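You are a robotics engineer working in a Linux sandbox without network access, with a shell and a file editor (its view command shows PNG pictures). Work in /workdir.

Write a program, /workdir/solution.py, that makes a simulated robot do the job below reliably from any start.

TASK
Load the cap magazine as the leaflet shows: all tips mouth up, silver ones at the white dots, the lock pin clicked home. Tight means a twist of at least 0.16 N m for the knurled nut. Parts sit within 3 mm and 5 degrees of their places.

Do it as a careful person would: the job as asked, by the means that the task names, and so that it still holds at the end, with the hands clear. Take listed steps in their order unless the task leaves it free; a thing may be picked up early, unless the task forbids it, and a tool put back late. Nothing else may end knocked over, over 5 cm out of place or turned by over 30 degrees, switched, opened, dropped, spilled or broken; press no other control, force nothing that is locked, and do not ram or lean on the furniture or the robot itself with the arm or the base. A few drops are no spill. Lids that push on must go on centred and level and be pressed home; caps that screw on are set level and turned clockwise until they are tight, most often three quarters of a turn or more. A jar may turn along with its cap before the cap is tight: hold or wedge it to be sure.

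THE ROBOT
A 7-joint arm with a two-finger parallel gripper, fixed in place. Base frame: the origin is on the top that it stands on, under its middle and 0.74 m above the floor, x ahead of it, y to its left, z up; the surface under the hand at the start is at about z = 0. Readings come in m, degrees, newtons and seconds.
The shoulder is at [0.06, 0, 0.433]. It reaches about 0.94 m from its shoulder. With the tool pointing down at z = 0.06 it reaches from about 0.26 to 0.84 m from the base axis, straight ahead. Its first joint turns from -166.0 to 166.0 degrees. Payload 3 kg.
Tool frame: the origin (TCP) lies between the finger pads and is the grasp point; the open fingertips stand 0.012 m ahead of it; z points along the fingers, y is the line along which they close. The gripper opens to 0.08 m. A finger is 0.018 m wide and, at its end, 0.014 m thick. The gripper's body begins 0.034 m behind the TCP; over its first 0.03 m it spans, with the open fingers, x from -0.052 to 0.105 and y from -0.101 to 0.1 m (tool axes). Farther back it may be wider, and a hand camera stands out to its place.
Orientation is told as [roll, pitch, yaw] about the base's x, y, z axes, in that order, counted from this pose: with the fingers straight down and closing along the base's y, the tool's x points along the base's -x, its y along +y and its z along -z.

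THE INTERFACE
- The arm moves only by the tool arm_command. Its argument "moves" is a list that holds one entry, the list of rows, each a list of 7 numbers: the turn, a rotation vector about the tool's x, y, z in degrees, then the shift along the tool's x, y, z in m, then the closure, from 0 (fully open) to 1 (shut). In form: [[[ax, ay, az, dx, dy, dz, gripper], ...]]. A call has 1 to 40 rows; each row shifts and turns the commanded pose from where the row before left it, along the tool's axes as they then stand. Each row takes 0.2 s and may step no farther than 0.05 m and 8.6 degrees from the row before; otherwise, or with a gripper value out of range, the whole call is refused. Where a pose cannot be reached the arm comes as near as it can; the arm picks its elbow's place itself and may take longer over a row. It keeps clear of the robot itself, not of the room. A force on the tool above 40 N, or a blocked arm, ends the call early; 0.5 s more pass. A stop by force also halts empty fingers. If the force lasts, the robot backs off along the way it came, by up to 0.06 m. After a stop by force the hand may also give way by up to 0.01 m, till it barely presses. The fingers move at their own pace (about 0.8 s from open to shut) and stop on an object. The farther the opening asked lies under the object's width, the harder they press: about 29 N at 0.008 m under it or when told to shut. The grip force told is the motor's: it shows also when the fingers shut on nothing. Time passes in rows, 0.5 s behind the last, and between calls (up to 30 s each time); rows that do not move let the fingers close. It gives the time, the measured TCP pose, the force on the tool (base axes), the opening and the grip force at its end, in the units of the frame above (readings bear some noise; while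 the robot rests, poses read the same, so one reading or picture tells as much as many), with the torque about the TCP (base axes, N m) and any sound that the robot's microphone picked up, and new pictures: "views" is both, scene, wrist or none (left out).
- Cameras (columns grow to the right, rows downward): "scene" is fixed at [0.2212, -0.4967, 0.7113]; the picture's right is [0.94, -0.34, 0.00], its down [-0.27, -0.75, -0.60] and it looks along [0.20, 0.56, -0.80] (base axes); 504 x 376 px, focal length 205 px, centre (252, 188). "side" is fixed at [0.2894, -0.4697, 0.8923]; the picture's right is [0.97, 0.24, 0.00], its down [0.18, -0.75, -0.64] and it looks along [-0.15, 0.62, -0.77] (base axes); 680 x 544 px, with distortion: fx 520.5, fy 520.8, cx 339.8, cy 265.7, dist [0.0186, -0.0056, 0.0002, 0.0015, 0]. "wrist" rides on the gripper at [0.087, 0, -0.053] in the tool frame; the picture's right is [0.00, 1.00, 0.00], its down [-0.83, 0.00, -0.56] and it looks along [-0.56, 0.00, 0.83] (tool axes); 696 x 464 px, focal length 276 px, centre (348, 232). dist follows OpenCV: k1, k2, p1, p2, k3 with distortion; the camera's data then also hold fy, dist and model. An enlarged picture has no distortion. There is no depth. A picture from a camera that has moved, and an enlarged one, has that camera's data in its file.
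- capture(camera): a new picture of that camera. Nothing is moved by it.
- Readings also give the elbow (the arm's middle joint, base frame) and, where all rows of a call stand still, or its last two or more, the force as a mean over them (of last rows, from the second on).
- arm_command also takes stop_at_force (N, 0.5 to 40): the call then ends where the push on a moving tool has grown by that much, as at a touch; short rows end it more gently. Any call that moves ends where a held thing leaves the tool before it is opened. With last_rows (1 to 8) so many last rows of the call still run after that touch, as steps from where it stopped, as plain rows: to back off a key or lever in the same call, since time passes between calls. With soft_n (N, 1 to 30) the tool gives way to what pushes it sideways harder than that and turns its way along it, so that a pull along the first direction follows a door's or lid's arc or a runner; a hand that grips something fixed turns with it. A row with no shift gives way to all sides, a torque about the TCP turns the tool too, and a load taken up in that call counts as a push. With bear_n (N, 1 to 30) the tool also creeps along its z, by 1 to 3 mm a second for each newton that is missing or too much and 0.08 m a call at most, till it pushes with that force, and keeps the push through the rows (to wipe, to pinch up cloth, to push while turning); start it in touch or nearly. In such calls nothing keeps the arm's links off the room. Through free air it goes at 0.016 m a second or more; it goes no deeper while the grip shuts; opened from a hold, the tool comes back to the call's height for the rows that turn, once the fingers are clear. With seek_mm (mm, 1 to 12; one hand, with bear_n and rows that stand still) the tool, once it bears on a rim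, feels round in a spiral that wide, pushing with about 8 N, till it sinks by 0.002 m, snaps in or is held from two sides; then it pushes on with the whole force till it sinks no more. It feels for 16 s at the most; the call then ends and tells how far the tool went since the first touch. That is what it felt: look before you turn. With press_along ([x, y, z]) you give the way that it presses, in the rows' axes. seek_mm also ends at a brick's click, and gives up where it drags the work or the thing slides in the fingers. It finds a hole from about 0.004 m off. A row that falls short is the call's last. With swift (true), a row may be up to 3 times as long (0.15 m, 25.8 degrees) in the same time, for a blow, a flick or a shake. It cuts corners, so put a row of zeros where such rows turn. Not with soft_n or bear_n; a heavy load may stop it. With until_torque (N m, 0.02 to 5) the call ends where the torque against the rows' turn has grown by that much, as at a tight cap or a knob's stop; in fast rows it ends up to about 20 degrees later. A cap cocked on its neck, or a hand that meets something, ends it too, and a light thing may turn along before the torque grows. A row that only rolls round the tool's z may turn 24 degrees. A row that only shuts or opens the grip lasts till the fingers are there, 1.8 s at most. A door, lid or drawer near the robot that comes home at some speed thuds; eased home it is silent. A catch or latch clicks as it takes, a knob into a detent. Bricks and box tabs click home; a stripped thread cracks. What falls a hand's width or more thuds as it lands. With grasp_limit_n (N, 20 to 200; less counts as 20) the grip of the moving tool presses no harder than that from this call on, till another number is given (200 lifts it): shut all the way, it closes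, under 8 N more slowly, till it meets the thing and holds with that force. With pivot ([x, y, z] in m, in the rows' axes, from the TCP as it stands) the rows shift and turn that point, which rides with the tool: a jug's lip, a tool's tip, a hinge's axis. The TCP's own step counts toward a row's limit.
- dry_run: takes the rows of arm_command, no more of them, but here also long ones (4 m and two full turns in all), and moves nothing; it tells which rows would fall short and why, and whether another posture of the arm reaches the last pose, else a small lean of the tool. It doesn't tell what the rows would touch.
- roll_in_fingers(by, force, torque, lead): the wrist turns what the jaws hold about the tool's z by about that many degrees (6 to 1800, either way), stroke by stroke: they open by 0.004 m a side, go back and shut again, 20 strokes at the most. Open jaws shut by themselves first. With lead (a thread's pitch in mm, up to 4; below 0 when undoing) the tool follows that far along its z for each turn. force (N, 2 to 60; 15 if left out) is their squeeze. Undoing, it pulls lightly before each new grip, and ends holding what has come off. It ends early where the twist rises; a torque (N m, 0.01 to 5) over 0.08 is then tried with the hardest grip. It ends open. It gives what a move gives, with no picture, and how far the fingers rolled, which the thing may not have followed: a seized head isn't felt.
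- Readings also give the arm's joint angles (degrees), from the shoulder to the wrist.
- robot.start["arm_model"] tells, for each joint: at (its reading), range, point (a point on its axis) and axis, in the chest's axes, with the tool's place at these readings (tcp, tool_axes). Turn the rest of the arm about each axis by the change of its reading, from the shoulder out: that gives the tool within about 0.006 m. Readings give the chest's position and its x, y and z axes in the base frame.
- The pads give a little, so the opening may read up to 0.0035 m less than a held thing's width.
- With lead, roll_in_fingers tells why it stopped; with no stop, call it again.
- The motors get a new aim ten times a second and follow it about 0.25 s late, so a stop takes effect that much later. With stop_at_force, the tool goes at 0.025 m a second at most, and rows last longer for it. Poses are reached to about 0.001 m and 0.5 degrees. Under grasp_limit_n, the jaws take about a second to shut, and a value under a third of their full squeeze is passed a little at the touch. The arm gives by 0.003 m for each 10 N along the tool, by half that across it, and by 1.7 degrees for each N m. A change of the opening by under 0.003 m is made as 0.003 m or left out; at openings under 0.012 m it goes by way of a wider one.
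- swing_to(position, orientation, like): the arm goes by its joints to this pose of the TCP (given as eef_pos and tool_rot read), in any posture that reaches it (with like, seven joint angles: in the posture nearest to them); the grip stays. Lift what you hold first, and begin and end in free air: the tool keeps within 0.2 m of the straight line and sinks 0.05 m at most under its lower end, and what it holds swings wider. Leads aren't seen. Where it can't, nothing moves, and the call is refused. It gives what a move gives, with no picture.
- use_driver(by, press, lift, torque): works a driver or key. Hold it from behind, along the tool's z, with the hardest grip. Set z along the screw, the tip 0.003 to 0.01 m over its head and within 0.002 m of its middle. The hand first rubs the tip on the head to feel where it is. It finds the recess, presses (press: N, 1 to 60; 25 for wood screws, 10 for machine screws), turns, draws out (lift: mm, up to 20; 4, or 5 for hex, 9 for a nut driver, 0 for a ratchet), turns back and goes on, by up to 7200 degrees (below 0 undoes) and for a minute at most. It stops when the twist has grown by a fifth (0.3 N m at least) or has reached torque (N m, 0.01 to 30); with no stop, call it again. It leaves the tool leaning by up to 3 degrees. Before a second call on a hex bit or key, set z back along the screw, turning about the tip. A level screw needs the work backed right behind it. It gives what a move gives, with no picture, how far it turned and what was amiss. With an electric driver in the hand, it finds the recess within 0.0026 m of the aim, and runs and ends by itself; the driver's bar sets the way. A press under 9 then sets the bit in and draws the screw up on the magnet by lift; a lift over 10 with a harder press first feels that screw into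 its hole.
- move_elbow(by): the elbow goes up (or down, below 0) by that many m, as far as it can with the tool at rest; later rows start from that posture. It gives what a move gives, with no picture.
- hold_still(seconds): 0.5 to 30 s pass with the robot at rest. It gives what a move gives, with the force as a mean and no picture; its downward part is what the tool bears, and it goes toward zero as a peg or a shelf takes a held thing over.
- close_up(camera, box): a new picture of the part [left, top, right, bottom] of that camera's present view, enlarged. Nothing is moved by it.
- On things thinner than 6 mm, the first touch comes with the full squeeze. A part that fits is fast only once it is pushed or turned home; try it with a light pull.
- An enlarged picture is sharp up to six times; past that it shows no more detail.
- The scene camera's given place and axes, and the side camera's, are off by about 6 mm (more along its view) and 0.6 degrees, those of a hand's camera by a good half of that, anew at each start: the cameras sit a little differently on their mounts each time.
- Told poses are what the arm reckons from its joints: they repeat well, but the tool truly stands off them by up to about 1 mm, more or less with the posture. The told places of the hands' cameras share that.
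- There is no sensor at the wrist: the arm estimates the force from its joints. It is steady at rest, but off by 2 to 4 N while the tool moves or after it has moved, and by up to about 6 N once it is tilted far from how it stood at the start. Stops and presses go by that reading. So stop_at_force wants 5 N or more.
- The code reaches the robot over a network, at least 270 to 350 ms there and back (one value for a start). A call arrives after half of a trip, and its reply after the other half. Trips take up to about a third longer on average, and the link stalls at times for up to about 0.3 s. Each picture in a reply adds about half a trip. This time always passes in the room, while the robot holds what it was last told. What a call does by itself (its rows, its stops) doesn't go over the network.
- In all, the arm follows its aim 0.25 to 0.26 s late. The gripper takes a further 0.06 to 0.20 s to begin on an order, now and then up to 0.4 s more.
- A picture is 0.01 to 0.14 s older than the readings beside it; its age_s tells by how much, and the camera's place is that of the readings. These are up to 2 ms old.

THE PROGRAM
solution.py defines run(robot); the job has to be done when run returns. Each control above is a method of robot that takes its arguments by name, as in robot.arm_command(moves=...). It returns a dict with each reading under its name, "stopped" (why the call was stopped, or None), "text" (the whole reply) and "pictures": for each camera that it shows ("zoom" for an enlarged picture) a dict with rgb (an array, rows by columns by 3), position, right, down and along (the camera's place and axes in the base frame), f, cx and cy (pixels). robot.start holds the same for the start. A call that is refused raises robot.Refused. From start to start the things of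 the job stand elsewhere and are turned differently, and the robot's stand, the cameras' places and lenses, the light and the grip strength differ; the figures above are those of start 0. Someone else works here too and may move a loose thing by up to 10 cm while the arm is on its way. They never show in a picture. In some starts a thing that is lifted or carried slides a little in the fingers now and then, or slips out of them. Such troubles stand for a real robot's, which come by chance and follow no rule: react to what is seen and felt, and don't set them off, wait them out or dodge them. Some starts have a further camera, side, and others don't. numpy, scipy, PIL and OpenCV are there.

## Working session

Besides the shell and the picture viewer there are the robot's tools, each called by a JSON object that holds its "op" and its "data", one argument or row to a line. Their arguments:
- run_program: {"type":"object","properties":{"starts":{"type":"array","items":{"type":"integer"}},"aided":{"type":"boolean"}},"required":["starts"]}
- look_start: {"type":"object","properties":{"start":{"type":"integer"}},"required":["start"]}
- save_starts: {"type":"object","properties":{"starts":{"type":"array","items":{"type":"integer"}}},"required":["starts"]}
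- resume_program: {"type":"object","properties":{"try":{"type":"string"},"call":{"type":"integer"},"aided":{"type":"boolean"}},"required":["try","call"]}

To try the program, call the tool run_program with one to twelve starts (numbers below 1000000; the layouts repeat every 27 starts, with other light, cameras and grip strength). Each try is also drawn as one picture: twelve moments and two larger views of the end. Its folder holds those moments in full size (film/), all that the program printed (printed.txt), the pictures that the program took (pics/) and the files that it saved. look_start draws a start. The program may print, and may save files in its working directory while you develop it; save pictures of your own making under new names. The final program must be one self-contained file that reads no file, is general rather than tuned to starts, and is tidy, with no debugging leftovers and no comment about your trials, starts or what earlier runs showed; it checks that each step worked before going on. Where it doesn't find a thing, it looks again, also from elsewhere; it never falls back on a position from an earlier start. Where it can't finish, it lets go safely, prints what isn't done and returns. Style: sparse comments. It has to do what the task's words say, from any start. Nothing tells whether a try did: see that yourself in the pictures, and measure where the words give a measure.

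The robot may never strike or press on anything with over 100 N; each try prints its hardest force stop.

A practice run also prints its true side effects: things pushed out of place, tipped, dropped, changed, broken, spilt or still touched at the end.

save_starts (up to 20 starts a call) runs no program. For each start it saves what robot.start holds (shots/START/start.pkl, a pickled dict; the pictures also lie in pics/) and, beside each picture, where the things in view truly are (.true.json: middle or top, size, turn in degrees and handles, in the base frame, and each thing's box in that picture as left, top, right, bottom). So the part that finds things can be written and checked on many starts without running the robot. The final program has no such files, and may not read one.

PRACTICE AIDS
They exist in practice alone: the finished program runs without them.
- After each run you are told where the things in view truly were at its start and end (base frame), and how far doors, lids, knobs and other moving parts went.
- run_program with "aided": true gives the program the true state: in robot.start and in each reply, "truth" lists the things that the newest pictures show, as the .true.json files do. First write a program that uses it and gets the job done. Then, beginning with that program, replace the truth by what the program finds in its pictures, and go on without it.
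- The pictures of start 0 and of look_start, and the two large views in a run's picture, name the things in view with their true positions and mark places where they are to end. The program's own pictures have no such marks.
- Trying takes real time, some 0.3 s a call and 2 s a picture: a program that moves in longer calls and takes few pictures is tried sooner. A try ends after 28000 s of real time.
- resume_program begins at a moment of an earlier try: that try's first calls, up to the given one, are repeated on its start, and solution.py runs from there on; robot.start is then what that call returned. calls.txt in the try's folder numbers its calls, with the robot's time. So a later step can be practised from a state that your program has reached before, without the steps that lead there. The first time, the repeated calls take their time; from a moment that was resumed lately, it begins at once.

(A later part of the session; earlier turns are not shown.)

View /workdir/tmp/o.png

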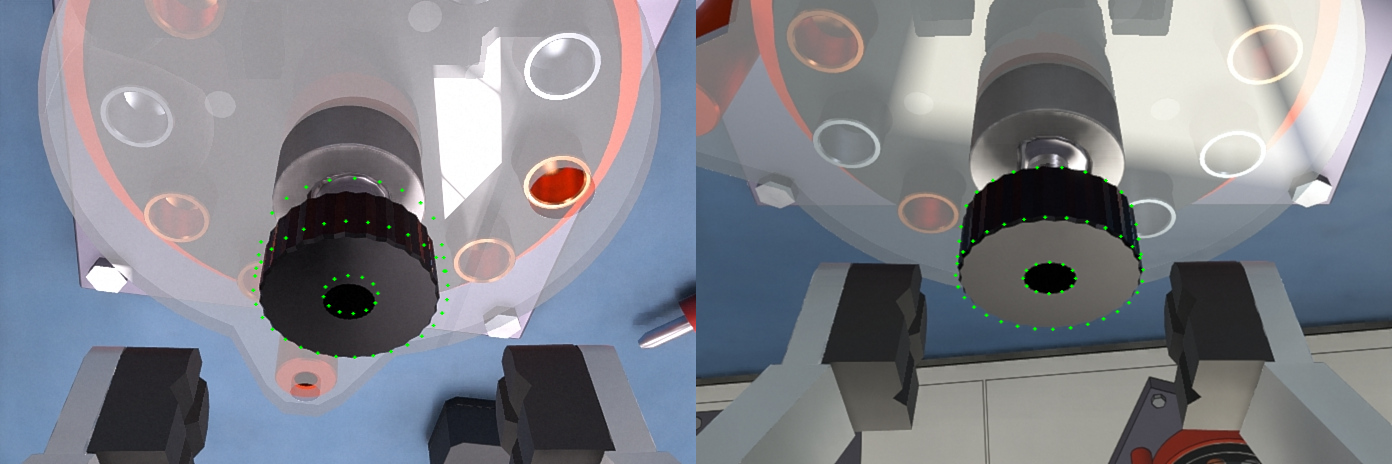

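```bash
cd /workdir && ls && wc -l src/*.py
```

```text
dev
pics
runs
shots
solution.py
src
start0
tmp
x.sh
  139 src/a_geometry.py
  166 src/b_robot.py
  132 src/c_arm.py
  104 src/d_picture.py
  159 src/e_shapes.py
  124 src/f_kinds.py
  309 src/g_sight.py
  240 src/h_plan.py
  463 src/i_job.py
 1836 total
```

```bash
cd /workdir && cat src/i_job.py
```

```text
# ---------------------------------------------------------------- the job

STATIONS = [(-0.33, -0.06), (0, -0.06), (0.3, -0.06), (0.3, -0.25), (0, -0.27), (-0.33, -0.25), (-0.3, 0.15), (0.3, 0.15),
            (0, 0.1), (-0.55, -0.05), (0.55, -0.05)]


class Job:
    def __init__(self, robot):
        self.arm, self.room = Arm(robot), Room()
        self.sight, self.planner = Sight(self.arm, self.room), Planner(self.arm, self.room)
        self.rng = np.random.default_rng(0)
        self.held, self.nut_tight, self.reseatings = None, False, 0

    def travel(self, posture, *more):
        points = [HAND, finger_points(self.arm.gap)] + [s.corners for s in (self.held.solids if self.held else ())]
        for q in route(self.arm.q, posture, np.vstack(points), self.room.solids() + list(more), self.rng):
            if not self.arm.swing(q):
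                raise (OutOfReach if 'out of reach' in (self.arm.stopped or 'out of reach') else Trouble)('the arm was stopped on its way')

    def stand_at(self, p, R, costs, *more):
        for spot in approaches(self.room.solids() + list(more), self.arm.q, p, R, costs, self.arm.gap, margin=0.02):
            self.travel(spot.posture, *more)
            return self.arm.rest()
        raise Trouble('no place to look from')

    def look_round(self):
        """Finds the drum, the wall and the leaflet."""
        arm, room, sight = self.arm, self.room, self.sight
        room.furniture, room.fixed, room.loose = [*STAND, TABLE], [], []
        arm.closure = 1.0
        arm.move(at_height(arm.p, max(arm.p[2], 0.42)), step=0.04)
        unseen = slab(2, 2, 0, 0.3)
        for direction, radius in ((20, 0.3), (-30, 0.3), (65, 0.3), (0, 0.36), (-75, 0.3), (110, 0.3)):
            R = attitude(direction, 15)
            eye = at_height(SHOULDER, 0.6) + radius * heading(direction)
            self.travel(best_posture(eye - R @ CAMERA_AT, R, room.solids() + [unseen], arm.q)[0], unseen)
            arm.rest()
            picture = sight.picture()
            room.drum = sight.find_drum(picture)
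            if room.drum:
                break
        else:
            raise Trouble('the drum was not found')
        room.fixed.append(room.drum)
        wall = sight.find_wall(picture)
        self.stand_at(*viewpoints(room.drum.p + 0.08 * room.drum.R[:, 1], 0.58, room.drum.yaw + 90), unseen, wall)
        picture, first = sight.picture(), picture
        room.furniture.append(sight.find_wall(picture))
        room.table = cv2.convexHull(picture.ground(picture.table.astype(float), 0.0)[:, :2].astype(np.float32))
        score, leaflet = max(sight.find_leaflet(first), sight.find_leaflet(picture), key=lambda f: f[0])
        if score > 0.25:
            room.fixed.append(leaflet)

    def calibrate(self):
        """Finds how the camera sits on the hand, and the drum's exact place, from views all round it."""
        arm, drum = self.arm, self.room.drum
        views = [(self.sight.picture(drum.middle, 0.11), arm.p, arm.R)]
        offsets = np.arange(-40, 41, 10)
        outward = bearing(drum.p - SHOULDER)
        for yaw, height, tilt in ((0, 0.2, 15), (0, 0.125, 0), (80, 0.125, 0), (-140, 0.125, 0), (-70, 0.125, 0), (-70, 0.2, 15)):
            try:
                self.stand_at(np.tile(at_height(drum.p, height), (len(offsets), 1)), attitude(outward + yaw + offsets, tilt), abs(offsets) / 2)
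            except Trouble:
                continue
            views.append((self.sight.picture(drum.middle, 0.11), arm.p, arm.R))
        if self.sight.calibrate(views) < 4:
            raise Trouble('the drum could not be measured')

    def survey(self):
        """Finds the loose things anew."""
        room, drum = self.room, self.room.drum
        for k, place in enumerate(STATIONS):
            target = drum.p + drum.R[:, :2] @ place
            if apart(target, SHOULDER) < 0.9:
                self.stand_at(*viewpoints(target, 0.47, drum.yaw + 90))
                self.sight.scan()
            if k >= 2 and not room.missing():
                break

    def inspect(self):
        """Finds what sits in the magazine."""
        room, sight = self.room, self.sight
        self.stand_at(*viewpoints(room.drum.middle, 0.22, room.drum.yaw + 90))
        wheel = room.seated(WHEEL)
        if wheel and not room.seated(COVER):
            sight.drift(wheel)
            room.fixed = [t for t in room.fixed if t.kind.shape is not TIP]
        for goal in self.to_do():
            if goal.kind.shape is not TIP and goal.kind is not self.to_do()[0].kind:
                break
            seen = sight.seated(goal)
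            if seen:
                (room.fixed if seen.kind is goal.kind else room.loose).append(seen)

    def study(self, kind, place, reach):
        """Looks at a place from three sides for a thing that may lie any way, and enters it; True if there is one."""
        p, R, costs = viewpoints(place, 0.24 + reach, bearing(self.arm.R[:, 1]) - 90)
        eyes = p + R @ CAMERA_AT
        costs = 0.3 * costs + 5000 * np.maximum(0.02 - view_room(eyes, place, self.room.solids()), 0)
        pictures = []
        for _ in range(3):
            self.stand_at(p, R, costs)
            pictures.append(self.sight.picture(place, kind.extent + reach + 0.01))
            costs = costs + 4 * np.maximum(36 - angle_between(eyes - place, pictures[-1].eye - place), 0)
        thing = self.sight.locate(pictures, kind, place, reach)
        if thing:
            self.sight.add(thing)
        return thing is not None

    def search(self, kind, lost_at):
        """Looks where a glance from above may miss a thing: on and beside the other things."""
        room, drum = self.room, self.room.drum
        places = [(t.middle, 0.025 if t.kind is CLUTTER else 0.07) for t in room.all(CLUTTER, WHEEL, COVER, *BLOCKS)]
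        places += [(drum.middle, 0.07), (at_height(lost_at, 0.012), 0.05)]
        places += [(drum.p + drum.R @ (x, y, 0.02), 0.055) for x in (-0.07, 0.07) for y in (-0.055, 0.055)]
        for place, reach in sorted(places, key=lambda spot: apart(spot[0], lost_at) + 2 * spot[1]):
            if kind not in room.missing():
                break
            self.study(kind, place, reach)

    def take_stock(self):
        """Finds everything anew; what has moved may have fallen, and gets a closer look."""
        room, lost_at = self.room, self.arm.p
        if self.holding():
            self.set_down()
        self.arm.set_gap(0)
        before = list(room.loose)
        self.inspect()
        room.loose = [t for t in room.loose if t not in before]
        self.survey()
        for block in before:
            if block.kind in BLOCKS and not room.all(block.kind):
                self.sight.add(block)
                self.stand_at(*viewpoints(block.middle, 0.35, room.drum.yaw + 90))
                self.sight.scan()
        moved = [t for t in room.all(*WANTED)
                 if not t.in_a_hole and not any(b.kind is t.kind and length(b.middle - t.middle) < 0.006 for b in before)]
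        room.loose = [t for t in room.loose if t not in moved]
        doubted = [t for t in moved if not self.study(t.kind, t.middle, 0.025)]
        for goal in self.to_do()[:1]:
            self.search(goal.kind, lost_at)
        for thing in doubted:
            if thing.kind in room.missing():
                self.sight.add(thing)

    # ------------------------------------------------------------ handling

    def come_above(self, approach, look=None, thing=None):
        """Gives what look(thing) finds before the last stretch."""
        arm = self.arm
        way = [(p, approach.R) for p in (approach.hover, approach.above, approach.p)]
        try:
            self.travel(approach.posture)
            if not arm.reaches(way):
                raise OutOfReach('the arm does not reach that pose')
        except OutOfReach:
            self.planner.refused.append((approach.p, approach.R))
            raise
        found = None
        if look:
            arm.rest()
            found = look(thing)
        if not arm.follow(way[:2], stop_at_force=10) and not arm.feel(approach.above, 10):
            arm.move(approach.hover)
            raise Trouble('the hand met something')
        return found

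    def leave(self, approach):
        self.arm.follow([(at_height(self.arm.aim, approach.above[2]), self.arm.axes), (approach.hover, self.arm.axes)])

    def pinch(self, thing, grip, p, R):
        """Lowers the fingers round a thing and shuts them on it."""
        arm, width = self.arm, grip_width(gripped(thing, grip.p, grip.R))
        arm.settle(p + 0.024 * UP, R)
        if arm.feel(arm.aim - 0.024 * UP) or arm.p[2] < p[2] + 0.003:
            arm.set_gap(0)
            arm.rest()
            if width - 0.004 < arm.gap < width + 0.002:
                return
            arm.set_gap(grip.gap)
        self.planner.refused.append((grip.p, grip.R))
        raise Trouble(f'the {thing.kind.name} was not gripped well')

    def take(self, thing, grip):
        arm = self.arm
        arm.set_gap(grip.gap)
        hidden = view_room((grip.above + grip.R @ CAMERA_AT)[None], thing.middle, STAND)[0] < 0.008
        from_afar = self.come_above(grip, self.sight.confirm if hidden else None, thing)
        try:
            seen = self.sight.confirm(thing) or from_afar
            if not seen:
                self.planner.refused.append((grip.p, grip.R))
                self.room.loose.remove(thing)
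                raise Trouble(f'the {thing.kind.name} is no longer where it was')
            twist = seen.R @ thing.R.T
            p, R = seen.p + twist @ (grip.p - thing.p), twist @ grip.R
            thing.p, thing.R = seen.p, seen.R
            if length(p - grip.p) > 0.008 or rotation_between(R, grip.R) > 8:
                raise Again(f'the {thing.kind.name} has shifted')
            self.room.loose.remove(thing)
            self.pinch(thing, grip, p, R)
            self.held = gripped(thing, arm.p, arm.R)
        finally:
            self.leave(grip)
        self.check_hold()

    def holding(self):
        self.arm.rest()
        if self.held and self.arm.gap < 0.4 * grip_width(self.held):
            self.held = None
        return self.held is not None

    def check_hold(self):
        kind = self.held.kind
        if not self.holding():
            raise Trouble(f'the {kind.name} slipped out of the fingers')
        seen = self.sight.hold(self.held) or self.held
        seen.slid = self.held.slid or length(seen.middle - self.held.middle) > 0.002
        self.held = seen

    def let_go(self, approach):
        self.arm.set_gap(self.arm.gap + 0.009)
        self.held = None
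        self.arm.move(at_height(self.arm.aim, approach.above[2]))

    def line_up(self, goal, approach, height):
        """Brings what is held over its goal, the way it sits in the fingers now; gives the tool's place at the goal."""
        p, R, _ = self.planner.tool_for(self.held, goal, np.zeros(1) if goal.kind.period else np.arange(0, 360, 0.5))
        k = rotation_between(R, approach.R).argmin()
        if rotation_between(R[k], approach.R) > 8 or length(p[k] - approach.p) > 0.01:
            raise Again(f'the {goal.kind.name} has slid in the fingers')
        self.arm.settle(p[k] + height * UP, R[k])
        return self.arm.aim - height * UP

    def set_down(self, goal=None):
        """Puts what is held on a free part of the table; if it can't be turned to rest there, it is left to topple."""
        self.check_hold()
        kind, least = self.held.kind, least_pitch(self.held)
        pitches = least, least + 8, angle_between(self.held.R[:, 2], -UP)
        aslant = [[(axes, -(kind.corners @ axes[2]).min())] for axes in turn(1, pitches)]
        for rests in (kind.rests, *aslant):
            thing, put = self.planner.parking(self.held, rests, goal if rests is kind.rests else None)
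            if put:
                break
        else:
            raise Trouble(f'no place to put the {kind.name} down')
        self.come_above(put)
        try:
            self.check_hold()
            self.arm.feel(self.line_up(thing, put, 0.02))
            self.let_go(put)
        finally:
            self.leave(put)
        if rests is not kind.rests:
            raise Trouble(f'the {kind.name} has to be found again')
        self.room.loose.append(thing)

    def fetch(self, goal):
        """Takes a thing of the goal's kind and gives the approach to the goal."""
        planner = self.planner
        if not self.held:
            graspable = [(grip, t) for t in self.room.all(goal.kind) for grip in itertools.islice(planner.grips(t), 1)]
            if not graspable:
                raise Trouble(f'no {goal.kind.name} can be taken')
            grip, thing = min(graspable, key=lambda g: g[0].cost + 100 * (g[1].R[2, 2] < 0.5) - 500 * self.room.on_drum(g[1]))
            self.take(thing, planner.transfer(thing, goal)[1] or planner.righting(thing) or grip)
        put = next(planner.puts(self.held, goal, self.arm.q), None) if serves(self.held) else None
        if not put:
            self.set_down(goal)
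            raise Again(f'the {goal.kind.name} needs another grip')
        return put

    def sink(self, p, force, width, slack):
        """Lowers what is held to p, feeling round for the way in if it catches; True if it got within slack of p."""
        arm = self.arm
        arm.feel(p)
        if arm.p[2] > p[2] + slack and self.holding():
            arm.seek(force, width)
            arm.feel(at_height(arm.aim, p[2]))
        if not self.holding():
            raise Trouble('a part slipped out of the fingers')
        return arm.p[2] < p[2] + slack and apart(arm.p, p) < 0.006

    # ------------------------------------------------------------ the steps

    def seat(self, goal, put):
        """The wheel or the cover onto the shaft, a tip into its pocket, or the nut onto the end of the stud."""
        p = self.line_up(goal, put, put.above[2] - put.p[2] - 0.004)
        if not (self.sink(p + 0.006 * UP, 8, 3, 0.004) if goal.kind is NUT else self.sink(p, 10, 4, 0.003)):
            raise Again(f'the {goal.kind.name} does not go in')
        self.let_go(put)

    def straighten(self, wheel):
        """Turns the wheel to the middle of its play."""
        arm = self.arm
        for grip in itertools.islice(self.planner.grips(wheel), 1):
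            arm.set_gap(grip.gap)
            drift = self.come_above(grip, self.sight.drift, wheel)
            try:
                self.pinch(wheel, grip, grip.p + drift, grip.R)
                back, axle = self.room.drum.R @ wheel.R.T, wheel.p + drift
                arm.move(axle + back @ (arm.aim - axle), back @ arm.axes)
                self.let_go(grip)
                self.sight.drift(wheel)
            finally:
                self.leave(grip)

    def check_wheel(self, upcoming):
        """Makes sure that the pockets are filled so far, that no tip leans and that the wheel stands straight."""
        room = self.room
        self.inspect()
        if self.to_do()[0].kind is not upcoming:
            raise Trouble('a pocket is not filled as it should be')
        wheel, tips = room.seated(WHEEL), [t for t in room.fixed if t.kind.shape is TIP]
        offsets = np.array([min((t.p - goal.p for goal in self.goals()), key=length) for t in tips])
        tip, offset = max(zip(tips, offsets - np.median([*offsets, 0 * UP], 0)), key=lambda pair: length(pair[1]))
        if length(offset) > 0.0009 and self.reseatings < 6:
            self.reseatings += 1
            lean = swivel(UP, 0.011 * UP + offset)
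            room.fixed.remove(tip)
            room.loose.append(Thing(tip.kind, tip.p + MOUTH_AT * (UP - lean[:, 2]), lean))
            raise Again('a tip leans in its pocket')
        for _ in range(3):
            if abs(wrap(room.drum.yaw - wheel.yaw)) > 2.5:
                self.straighten(wheel)

    def tighten(self):
        """Rolls the nut down the stud until it is seen to sink no more, on its seat, and holds against a twist."""
        arm, room, nut = self.arm, self.room, self.room.seated(NUT)
        R = attitude(np.arange(0, 360, 10))
        p = np.tile(nut.p + 0.0195 * UP, (len(R), 1))
        grip = next(approaches(room.solids(nut), arm.q, p, R, self.planner.dislike(p, R) + np.zeros(len(R)), 0.044, 0.03), None)
        if not grip:
            raise Trouble('the nut is out of reach')
        arm.set_gap(grip.gap)
        drift = self.come_above(grip, self.sight.drift, room.seated(COVER))
        try:
            jammed, before = False, np.inf
            for _ in range(14):
                height = self.sight.nut_height(nut.p + drift)
                if height is None:
                    room.fixed.remove(nut)
                    raise Trouble('the nut is not on the stud')
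                level, p = swivel(arm.axes[:, 2], -UP) @ arm.axes, grip.p + drift + max(height, 0) * UP
                arm.move(at_height(p, arm.aim[2]), level)
                if not arm.feel(p):
                    raise Trouble('the fingers met something beside the nut')
                arm.settle(p, level)
                if height < 0.0015 and before - height < 0.0007 and arm.holds_twist():
                    self.nut_tight = True
                    return
                jammed, before = arm.roll(-240 if jammed and height > 0.003 else 600), height
                arm.set_gap(grip.gap)
                arm.rest()
            raise Trouble('the nut does not get tight')
        finally:
            arm.set_gap(grip.gap)
            self.leave(grip)

    def push_pin(self, goal, put):
        arm, cover = self.arm, self.room.seated(COVER)
        p = self.line_up(goal, put, 0.026)
        astray = POST_AT * (cover.R - self.room.drum.R)[:, 0]
        if length(astray) > 0.001:
            arm.move(arm.aim + astray)
            if arm.feel(p + astray + 0.0165 * UP):
                arm.move(p + 0.0165 * UP, step=0.002)
        if not self.sink(p + 0.008 * UP, 12, 3, 0.003):
            raise Trouble('the pin does not go into the post')
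        for force in (20, 28):
            arm.move(at_height(arm.aim, p[2] - 0.006), step=0.002, stop_at_force=force)
            if 'snap' in arm.text or 'click' in arm.text:
                break
        else:
            if arm.move(at_height(arm.aim, p[2] + 0.01), step=0.002, stop_at_force=14):
                raise Trouble('the pin has not clicked home')
        arm.move(at_height(arm.aim, arm.p[2] + 0.001))
        self.let_go(put)

    def prepare(self, kind):
        """What has to be so before a part of this kind is fetched."""
        for stray in [t for t in self.room.all(*WANTED) if t.kind is not kind and self.room.on_drum(t)]:
            for grip in itertools.islice(self.planner.grips(stray), 1):
                self.take(stray, grip)
                self.set_down()
        if kind in (COPPER, COVER) and not self.room.seated(kind):
            self.check_wheel(kind)
        if kind is PIN and not self.nut_tight:
            self.tighten()

    def install(self, goal):
        room, kind = self.room, goal.kind
        if not self.held:
            self.prepare(kind)
        put = self.fetch(goal)
        drift = self.come_above(put, self.sight.drift, room.seated(COVER) or room.seated(WHEEL) or room.drum)
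        goal = self.to_do()[0]
        try:
            self.check_hold()
            if not serves(self.held):
                raise Again(f'the {kind.name} has slid in the fingers')
            (self.push_pin if kind is PIN else self.seat)(goal.moved(drift, UPRIGHT), put)
            seen = self.sight.seated(goal.moved(drift, UPRIGHT))
        finally:
            self.leave(put)
        if not seen or seen.kind is not kind:
            raise Trouble(f'the {kind.name} is not seen in its place')
        room.fixed.append(Thing(kind, goal.p, seen.R))

    def goals(self):
        drum = self.room.drum
        wheel, cover, nut, pin = (Thing(kind, np.array(p), UPRIGHT).moved(drum.p, drum.R) for kind, p in (
            (WHEEL, (0, 0, WHEEL_SEAT)), (COVER, (0, 0, COVER_SEAT)), (NUT, (0, 0, NUT_SEAT)), (PIN, (POST_AT, 0, PIN_SEAT))))
        pockets = [(SILVER, a) for a in DOTTED] + [(COPPER, a) for a in POCKETS if a not in DOTTED]
        turned = (self.room.seated(WHEEL) or wheel).R
        tips = [Thing(kind, wheel.p + POCKET_RING * turned @ heading(a), UPRIGHT) for kind, a in pockets]
        return [wheel, *tips, cover, nut, pin]

    def to_do(self):
        return [g for g in self.goals() if not any(t.kind is g.kind and length(t.p - g.p) < 0.012 for t in self.room.fixed)]

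    def work(self):
        setbacks, begun, lost = [], False, False
        while not begun or self.to_do():
            try:
                if not begun:
                    self.look_round()
                    self.calibrate()
                    self.survey()
                    begun = True
                elif lost:
                    self.take_stock()
                    lost = False
                else:
                    self.install(self.to_do()[0])
            except (Trouble, self.arm.robot.Refused) as trouble:
                setbacks.append(len(self.to_do()) if begun else None)
                at_this_step = setbacks.count(setbacks[-1])
                if at_this_step > 24:
                    raise Trouble(trouble)
                lost = begun and (lost or at_this_step % 6 == 0 or not isinstance(trouble, Again))

    def withdraw(self):
        """Leaves the hand empty and clear of the things."""
        arm = self.arm
        if self.holding():
            try:
                self.set_down()
            except Trouble:
                if self.held:
                    arm.feel(at_height(arm.aim, 0.01))
                    arm.set_gap(arm.gap + 0.009)
        arm.move(arm.aim + 0.08 * UP, stop_at_force=15)


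def run(robot):
    job = Job(robot)
    try:
        job.work()
    except Trouble as trouble:
        left = [goal.kind.name for goal in job.to_do()] if job.room.drum else ['everything']
        print(f'Stopped: {trouble}. Still to be fitted: {", ".join(left)}.', '' if job.nut_tight else 'The nut is not tightened.')
    job.withdraw()
```

```bash
cd /workdir && cat src/h_plan.py src/f_kinds.py
```

```text
# ---------------------------------------------------------------- choosing poses

WAYS_OUT = [0.035 * UP, 0.02 * UP] + [0.06 * h + z * UP for z in (0.035, 0.005) for h in heading(np.arange(0, 360, 45))]


class Approach:
    """A working pose of the tool; it is reached from posture by way of hover and above."""

    def __init__(self, p, R, gap, above, hover, posture, cost):
        self.p, self.R, self.gap, self.above, self.hover, self.posture, self.cost = p, R, gap, above, hover, posture, cost


def approaches(solids, near, p, R, costs, gap, rise=0.0, load=None, margin=0.004):
    """The tool poses at which hand and arm keep clear, best first. load: the points of what is held there."""
    fingers = finger_points(gap)
    heights = np.linspace(0, rise, 4 if rise else 1)
    finger_room = np.min([clearance(place_points(fingers, p + h * UP, R), solids, beneath=False) for h in heights], 0)
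    hand_room = np.min([clearance(place_points(HAND, p + h * UP, R), solids) for h in heights]
                       + [clearance(place_points(CAMERA_BODY, p, R), STAND) - 0.009], 0)
    costs = costs + 5000 * np.maximum(0.007 - finger_room, 0) + 1500 * np.maximum(0.018 - hand_room, 0)
    queue = [(costs[i], i, None) for i in np.nonzero((finger_room > 0.3 * margin) & (hand_room > margin))[0]]
    heapq.heapify(queue)
    while queue:
        cost, i, found = heapq.heappop(queue)
        if found is None:
            q, effort = best_posture(p[i], R[i], solids, near)
            if q is not None:
                heapq.heappush(queue, (cost + effort, i, q))
        elif isinstance(found, Approach):
            yield found
        else:
            above, way, posture = p[i] + rise * UP, 0 * UP, found
            if rise:
                way, posture = way_out(solids, found, above, R[i], np.vstack([fingers, HAND]), None if load is None else load + rise * UP)
            if posture is not None:
                cost += 200 * length(way[:2])
                heapq.heappush(queue, (cost, i, Approach(p[i], R[i], gap, above, above + way, posture, cost)))


def way_out(solids, q, p, R, points, load):
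    points = place_points(points, p, R)
    if load is not None:
        points = np.vstack([points, load])
    at_first = clearance(points[None], solids)[0]
    ends = np.array(WAYS_OUT)[:, None]
    room = np.min([clearance(points + share * ends, solids) + 0.008 * (1 - share) for share in (0.25, 0.5, 0.75, 1)], 0)
    ease = np.minimum(np.minimum(room, 0.012), clearance(points + ends, STAND) / 3)
    for k in np.argsort(-ease, kind='stable')[:4]:
        if room[k] > max(min(at_first - 0.001, 0.008), 0.002):
            posture = best_posture(p + WAYS_OUT[k], R, solids, q, 0.6)[0]
            if posture is not None and abs(posture - q).max() < 45:
                return WAYS_OUT[k], posture
    return 0 * UP, None


def viewpoints(target, distance, yaw):
    """Tool poses that see the target in the middle of the part of the picture that the fingers leave free."""
    options = list(itertools.product(leans(12, 24, 36), range(-180, 180, 20)))
    R = np.array([L @ attitude(yaw + offset, 22) for L, offset in options])
    p = np.array([target + distance * L[:, 2] for L, _ in options]) - R @ CAMERA_AT
    return p, R, np.array([angle_between(L[:, 2], UP) + 0.4 * abs(offset) for L, offset in options])


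def view_room(eyes, target, solids):
    """How far the line of sight from each eye keeps from the solids."""
    return clearance(target + (eyes - target)[:, None] * np.linspace(0.2, 1, 25)[:, None], solids)


# Heights along a thing's axis: where the pads go when it stands and when it lies, and the top that lies under them.
GRIPS = {WHEEL: (0.02, 0, 0.0132), COVER: (0.012, 0, 0.004), NUT: (0.0142, 0.011, 0), SILVER: (0.0235, 0.019, 0),
         COPPER: (0.0235, 0.019, 0), PIN: (0.0125, 0.0125, 0)}
WIDTHS = {WHEEL: 0.03, COVER: 0.03, NUT: 0.03, SILVER: 0.016, COPPER: 0.016, PIN: 0.016}


def finger_depth(R):
    """How far the fingers reach below the tool's origin."""
    return -(R[..., 2, :] @ finger_points(0.016).T).min(-1)


def by_its_ends(held):
    return abs(held.R[1, 2]) > 0.7


def grip_width(held):
    return np.ptp(held.kind.corners[:, 2]) if by_its_ends(held) else WIDTHS[held.kind]


def gripped(thing, p, R):
    """The thing in the tool's axes, once the pads have drawn it to the middle and turned it square."""
    held = thing.seen_from(p, R)
    axis = held.R[:, 2]
    level = held.kind.corners[:, 2]
    pivot = held.p + axis * ((level.min() + level.max()) / 2 if by_its_ends(held) else (PAD - held.p) @ axis)
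    squared = swivel(axis, axis * ([0, 1, 0] if by_its_ends(held) else [1, 0, 1]))
    axes = squared @ held.R
    if not held.kind.period:
        x = UP if by_its_ends(held) else np.cross([0, 1, 0], axes[:, 2])
        axes = np.stack([x, np.cross(axes[:, 2], x), axes[:, 2]], 1)
    return Thing(held.kind, pivot * [1, 0, 1] + squared @ (held.p - pivot), axes)


def serves(held):
    """The nut has to be held level; the pin as it was taken, and so that the camera sees its shaft."""
    if held.kind is NUT:
        return angle_between(held.R[:, 2], -UP) < 8
    return not by_its_ends(held) and (held.kind is not PIN or (end_on(held) < 0.6 and not held.slid))


def least_pitch(held):
    """How near to upright the hand can turn a held thing close over the table."""
    return angle_between(attitude(0, np.arange(-30, 49, 6)) @ held.R[:, 2], UP).min()


def combinations(*choices):
    return np.reshape(np.meshgrid(*choices), (len(choices), -1))


class Planner:
    def __init__(self, arm, room):
        self.arm, self.room, self.refused = arm, room, []

    def dislike(self, p, R):
        return sum((length(p - at) < 0.03) * (30 * (off < 18) + 1000 * (off < 3))
                   for at, axes in self.refused for off in [rotation_between(R, axes)])

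    def grips(self, thing):
        """The ways to grip a thing, best first; closer quarters are tried when the roomy ones have run out."""
        def by_cost(*streams):
            return heapq.merge(*streams, key=lambda grip: grip.cost)

        any_tilt = np.arange(-38, 62, 3)
        if abs(thing.R[2, 2]) > 0.5:
            roomy = self.standing_grips(thing, np.arange(0, 360, 10), (0, 12, -12, 24, -24, -29, 35, -33, 42, 47, 51, 55, 58))
            close = (self.standing_grips(thing, np.arange(yaw, yaw + 40, 5), any_tilt, 0.007, 0.002) for yaw in range(0, 360, 40))
        else:
            tilts = 0, 15, -15, 28, -28, 36, 41, 46, 51
            roomy = by_cost(*(self.lying_grips(thing, ends, tilts, (0, 0.005, -0.005)) for ends in (False, True)))
            close = (self.lying_grips(thing, ends, any_tilt, aside, 0.008, 0.002)
                     for ends in (False, True) for aside in (0, 0.005, -0.005, 0.009, -0.009))
        yield from itertools.takewhile(lambda grip: grip.cost < 1000, roomy)
        yield from by_cost(*close)

    def standing_grips(self, thing, yaws, tilts, play=0.014, margin=0.004):
        level, _, deck = GRIPS[thing.kind]
        side = np.sign(thing.R[2, 2])
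        axis = side * thing.R[:, 2]
        yaw, tilt, higher = combinations(yaws, tilts, (0, 1))
        R = attitude(yaw, tilt)
        level = (level if side > 0 else -0.004) + higher * 0.0001 * abs(tilt)
        if deck:
            level = np.maximum(level, side * deck + 0.002 + finger_depth(R) + R[:, 2] @ PAD)
        R = swivel(UP, axis) @ R
        costs = 1.2 * abs(tilt) + 10 * (tilt != 0) + 15 * higher + 150 * abs(R[:, 2, 1])
        return self.pinches(thing, thing.p + level[:, None] * axis, R, costs, WIDTHS[thing.kind] + play, margin)

    def lying_grips(self, thing, by_ends, tilts, asides, play=0.014, margin=0.004):
        axis, ends = thing.R[:, 2], thing.kind.corners[:, 2]
        side, skew, tilt, aside = combinations((0, 180), (0, 7, -7, 14, -14, 24, -24), tilts, asides)
        yaw = bearing(axis) + side + skew + 90 * by_ends
        level, width = ((ends.min() + ends.max()) / 2, np.ptp(ends)) if by_ends else (GRIPS[thing.kind][1], WIDTHS[thing.kind])
        costs = 1.5 * np.minimum(abs(tilt), 2 * abs(tilt - 46)) + 3 * abs(skew) + 6000 * abs(aside) + 90 * by_ends
        return self.pinches(thing, thing.p + level * axis + aside[:, None] * heading(yaw), attitude(yaw, tilt), costs, width + play, margin)

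    def pinches(self, thing, pads, R, costs, gap, margin):
        p = pads - R @ PAD
        floor = self.room.floor(thing.middle, thing.middle[2] + 0.004, thing)
        p[:, 2] = np.maximum(p[:, 2], floor + 0.002 + finger_depth(R))
        return approaches(self.room.solids(thing), self.arm.q, p, R, costs + self.dislike(p, R) + 50000 * (0.004 - margin), gap, 0.03,
                          np.vstack([s.corners for s in thing.solids]), margin)

    def tool_for(self, held, goal, spins):
        """The tool poses that put a held thing at its goal, and by how much the fingers keep it above that."""
        R = goal.R @ turn(2, spins) @ held.R.T
        p = goal.p - R @ held.p
        short = 0 * spins
        if held.kind.shape is TIP or goal.p[2] < WHEEL_SEAT - 0.001:
            floor = self.room.floor(goal.middle, goal.middle[2] + 0.004)
            short = np.maximum(floor + (0.003 if floor else 0.0012) + finger_depth(R) - p[:, 2], 0)
        return p + short[:, None] * UP, R, short

    def puts(self, held, goal, near):
        """The ways to bring a held thing to its goal, best first."""
        p, R, short = self.tool_for(held, goal, np.zeros(1) if held.kind.period else np.arange(0, 360, 10))
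        on_shaft = apart(goal.p, self.room.drum.p) < 0.01
        rise = STUD_TOP + 0.008 - goal.p[2] if on_shaft else 0.036
        load = np.vstack([s.corners for s in goal.solids])
        ok = short < short.min() + 0.002
        return approaches(self.room.solids(), near, p[ok], R[ok], self.dislike(p[ok], R[ok]) + 2000 * short[ok],
                          grip_width(held) + 0.008, rise, load)

    def transfer(self, thing, goal):
        """The best grip with which a thing can be brought to its goal in one go: (cost, grip)."""
        best, known = (np.inf, None), {}
        for grip in itertools.islice(self.grips(thing), 150):
            if grip.cost > best[0] - 8:
                break
            held = gripped(thing, grip.p, grip.R)
            key = tuple(held.R.round(2).ravel())
            if key not in known:
                known[key] = next(self.puts(held, goal, grip.posture), None) if serves(held) else None
            if known[key]:
                best = min(best, (grip.cost + known[key].cost + 60 * max(end_on(held) - 0.6, 0), grip), key=lambda b: b[0])
        return best

    def righting(self, thing):
        """A grip with which a thing can be laid from its head onto its side, or stood upright; None if there is no good one."""
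        wanted = max(angle_between(thing.R[:, 2], UP) - 72, 18)
        grips = itertools.takewhile(lambda grip: grip.cost < 220, self.grips(thing))
        return next((grip for grip in grips if least_pitch(gripped(thing, grip.p, grip.R)) < wanted), None)

    def free_spots(self, kind):
        """Free places on the table within easy reach, the nearest first."""
        spots = grid(at_height(self.room.drum.p, 0), 0.5, 0.025)
        inside = np.array([cv2.pointPolygonTest(self.room.table, (x, y), True) for x, y, _ in spots.tolist()])
        spots = spots[(inside > 0.1) & (abs(apart(spots, SHOULDER) - 0.5) < 0.2)]
        solids = [s for s in self.room.solids() if s is not TABLE]
        room = np.min([clearance((spots + z * UP)[:, None], solids, cap=0.2) for z in (0.003, 0.08)], 0) - kind.extent
        cost = apart(spots, self.arm.p) + abs(apart(spots, SHOULDER) - 0.47) + 8 * np.maximum(0.1 - room, 0)
        chosen = []
        for k in np.argsort(cost):
            if room[k] > 0.02 and all(apart(spots[k], c) > 0.08 for c in chosen):
                chosen.append(spots[k])
        return chosen[:8]

    def parking(self, held, rests, goal):
        """Where to put a held thing down, if possible so that it can be brought to the goal from there: (thing, put)."""
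        options = (Thing(held.kind, spot + height * UP, turn(2, yaw) @ axes)
                   for spot in self.free_spots(held.kind) for axes, height in rests
                   for yaw in (range(0, 360, 20) if held.kind.period or axes is not UPRIGHT else (0,)))
        best = (np.inf, None, None)
        for tried, thing in enumerate(options):
            put = next(self.puts(held, thing, self.arm.q), None)
            if put and put.cost < best[0]:
                onward = min(self.transfer(thing, goal)[0], 400) if goal else 0
                best = min(best, (put.cost + onward, thing, put), key=lambda b: b[0])
            if best[0] < 70 + 3 * tried:
                break
        return best[1:]


# ---------------------------------------------------------------- the things

POCKETS = 18 + 36 * np.arange(10)
DOTTED = (18, 126, 162, 270)
POCKET_RING, POST_AT, MOUTH_AT = 0.047, 0.08, 0.0228
WHEEL_SEAT, COVER_SEAT, NUT_SEAT, PIN_SEAT, SHOULDER_TOP, STUD_TOP = 0.026, 0.051, 0.069, 0.055, 0.068, 0.0812


def holes(r, z, n, places):
    return np.vstack([ring(r, z, n, at, hole=True) for at in places])


UPRIGHT, LYING = turn(1, [0, 90])


class Kind:
    """rests: (axes, height of the origin) on a flat top; period: how it repeats about its axis, 0 if it is round."""

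    def __init__(self, name, shape, solids, radius, period, rests=((UPRIGHT, 0),), middle=0.0):
        self.name, self.shape, self.solids, self.radius, self.period = name, shape, solids, radius, period
        self.rests, self.middle = rests, middle * UP
        self.corners = np.vstack([s.corners for s in solids])
        self.extent = length(self.corners - self.middle).max()


DRUM = Kind('drum', Shape(ring(67.8, 32, 48), ring(63.3, 32, 30, hole=True), ring(8.8, 50.5, 20, (80, 0)),
                          holes(3, 50.5, 12, [(80, 0)]), rectangle(97.3, 77.3, 11.6, 9, 4)),
            [slab(0.0973, 0.0773, 0, 0.0116), column(0.068, 0, 0.032), column(0.008, 0, SHOULDER_TOP),
             column(0.004, 0, STUD_TOP), column(0.0088, 0, 0.0505, (POST_AT, 0))], 0.068, 360, middle=0.032)
WHEEL = Kind('wheel', Shape(ring(60.3, 13.2, 30), holes(8.3, 13.2, 8, 47 * heading(POCKETS)[:, :2]),
                            holes(3.6, 13.3, 12, 31 * heading(DOTTED)[:, :2]), ring(14.9, 25, 12), dee(8.4, 5.5, 25)),
             [column(0.0605, 0, 0.0132), column(0.015, 0, 0.025)], 0.06, 360, middle=0.013)
COVER = Kind('cover', Shape(ring(14.9, 17.9, 24), dee(8.4, 5.5, 17.9), ring(64, 4, 40, arc=(22, 338)),
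                            holes(4.05, 4, 12, [(80, 0)]), holes(7.1, 4, 12, [(0, 47)]),
                            line((62, 21.2), (85, 10.8), 4, 8), line((62, -21.2), (85, -10.8), 4, 8)),
             [column(0.064, 0, 0.004), slab(0.016, 0.014, 0, 0.004, (0.076, 0)), column(0.015, 0, 0.018)], 0.064, 360, middle=0.004)
NUT = Kind('nut', Shape(ring(15.1, 16, 30), holes(4.25, 16, 12, [(0, 0)]), ring(15.1, 5.9, 24, face=-1),
                        ring(8.9, 0, 16, face=-1, hole=True), profile=[((15.1, 6), (15.1, 15), 3)]),
           [column(0.015, 0, 0.016)], 0.015, 0, middle=0.011)
MOUTH = ring(7.75, 22.8, 24), holes(6.25, 22.8, 20, [(0, 0)])
TIP = Shape(*MOUTH, ring(5.5, 1.9, 14, face=-1, hole=True),
            profile=[((3, 0), (5.6, 2), 1), ((5.6, 2), (7.4, 4.5), 1), ((7.4, 4.5), (7.9, 8), 2), ((7.9, 8), (7.9, 21), 5)])
SILVER, COPPER = (Kind(f'{metal} tip', TIP, [column(0.008, 0, MOUTH_AT)], 0.008, 0, ((UPRIGHT, 0), (LYING, 0.008)), 0.013)
                  for metal in ('silver', 'copper'))
SUNK_TIP = Kind('tip', Shape(*MOUTH, profile=[((7.9, 14), (7.9, 21), 3)]),
                [column(0.008, 0.015, MOUTH_AT)], 0.008, 0, middle=0.019)
PIN = Kind('pin', Shape(ring(8, 0, 20, face=-1), ring(6.4, 19, 14), ring(1.6, -20, 6, face=-1),
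                        profile=[((1.6, -20), (2.7, -16), 2), ((2.7, -16), (2.7, -1), 5), ((8, 1), (8, 16.5), 8),
                                 ((8, 17), (6.4, 19), 1)]),
           [column(0.008, 0, 0.019), column(0.003, -0.02, 0)], 0.008, 0, ((LYING, 0.008),), 0.009)
SUNK_PIN = Kind('pin', Shape(ring(8, 0, 20, face=-1), ring(6.4, 19, 14), profile=[((8, 1), (8, 16.5), 8), ((8, 17), (6.4, 19), 1)]),
                [column(0.008, 0, 0.019)], 0.008, 0, middle=0.009)
HOLES = {'long block': [(x, y) for x in (-20, 20) for y in (-40, 0, 40)],
         'square block': [(x, y) for x in (-20, 20) for y in (-20, 20)]}
LONG_BLOCK = Kind('long block', Shape(rectangle(36, 57, 15, 14, 6), holes(8.6, 15, 8, HOLES['long block'])),
                  [slab(0.036, 0.057, 0, 0.015)], 0.038, 180, middle=0.015)
SQUARE_BLOCK = Kind('square block', Shape(rectangle(36, 36, 15, 12, 6), holes(8.6, 15, 8, HOLES['square block'])),
                    [slab(0.037, 0.037, 0, 0.015)], 0.038, 90, middle=0.015)
PIN_BLOCK = Kind('pin block', Shape(rectangle(20, 20, 21, 10, 5), holes(3.6, 21, 10, [(0, 0)])),
                 [slab(0.02, 0.02, 0, 0.021)], 0.022, 90, middle=0.021)
CLUTTER = Kind('something', None, [column(0.015, 0, 0.028)], 0.015, 0)
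LEAFLET = Kind('leaflet', None, [Solid([(1, 0, 0), (-1, 0, 0), (0, -265, 156.5), (0, 265, 36.5), UP],
                                       [(x, *yz) for x in (-0.215, 0.215)
                                        for yz in ((-0.006, 0), (0.154, 0.272), (0.2, 0))])], 0.2, 360)
BLOCKS = LONG_BLOCK, SQUARE_BLOCK, PIN_BLOCK
WANTED = {WHEEL: 1, SILVER: 4, COPPER: 6, COVER: 1, NUT: 1, PIN: 1}


class Thing:
    def __init__(self, kind, p, R):
        self.kind, self.p, self.R, self.slid = kind, p, R, False

    @property
    def middle(self):
        return self.p + self.R @ self.kind.middle

    @property
    def solids(self):
        return [s.placed(self.p, self.R) for s in self.kind.solids]

    @property
    def yaw(self):
        return bearing(self.R[:, 0])

    @property
    def in_a_hole(self):
        return self.kind.shape is TIP and self.R[2, 2] > 0.99 and self.p[2] > 0.002

    def moved(self, p, R):
        return Thing(self.kind, p + R @ self.p, R @ self.R)

    def seen_from(self, p, R):
        return Thing(self.kind, (self.p - p) @ R, R.T @ self.R)


class Room:
    """What is known to be where."""

    def __init__(self):
        self.furniture = [*STAND, TABLE]
        self.drum, self.fixed, self.loose = None, [], []
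        self.table = None

    def solids(self, *but):
        return self.furniture + [s for t in self.fixed + self.loose if t not in but for s in t.solids]

    def all(self, *kinds):
        return [t for t in self.loose if t.kind in kinds]

    def seated(self, kind):
        return next((t for t in self.fixed if t.kind is kind), None)

    def floor(self, p, below, *but):
        """The height of the highest top at p that lies lower than below."""
        return max(s.high[2] for s in self.solids(*but)
                   if s is TABLE or (s.high[2] < below and s.distance(at_height(p, s.high[2] - 0.001)[None])[0] < 0))

    def on_drum(self, thing):
        return thing.middle[2] > 0.028 and apart(thing.middle, self.drum.p) < 0.075

    def missing(self):
        return [k for k, n in WANTED.items() if sum(t.kind is k for t in self.fixed + self.loose) < n]
```

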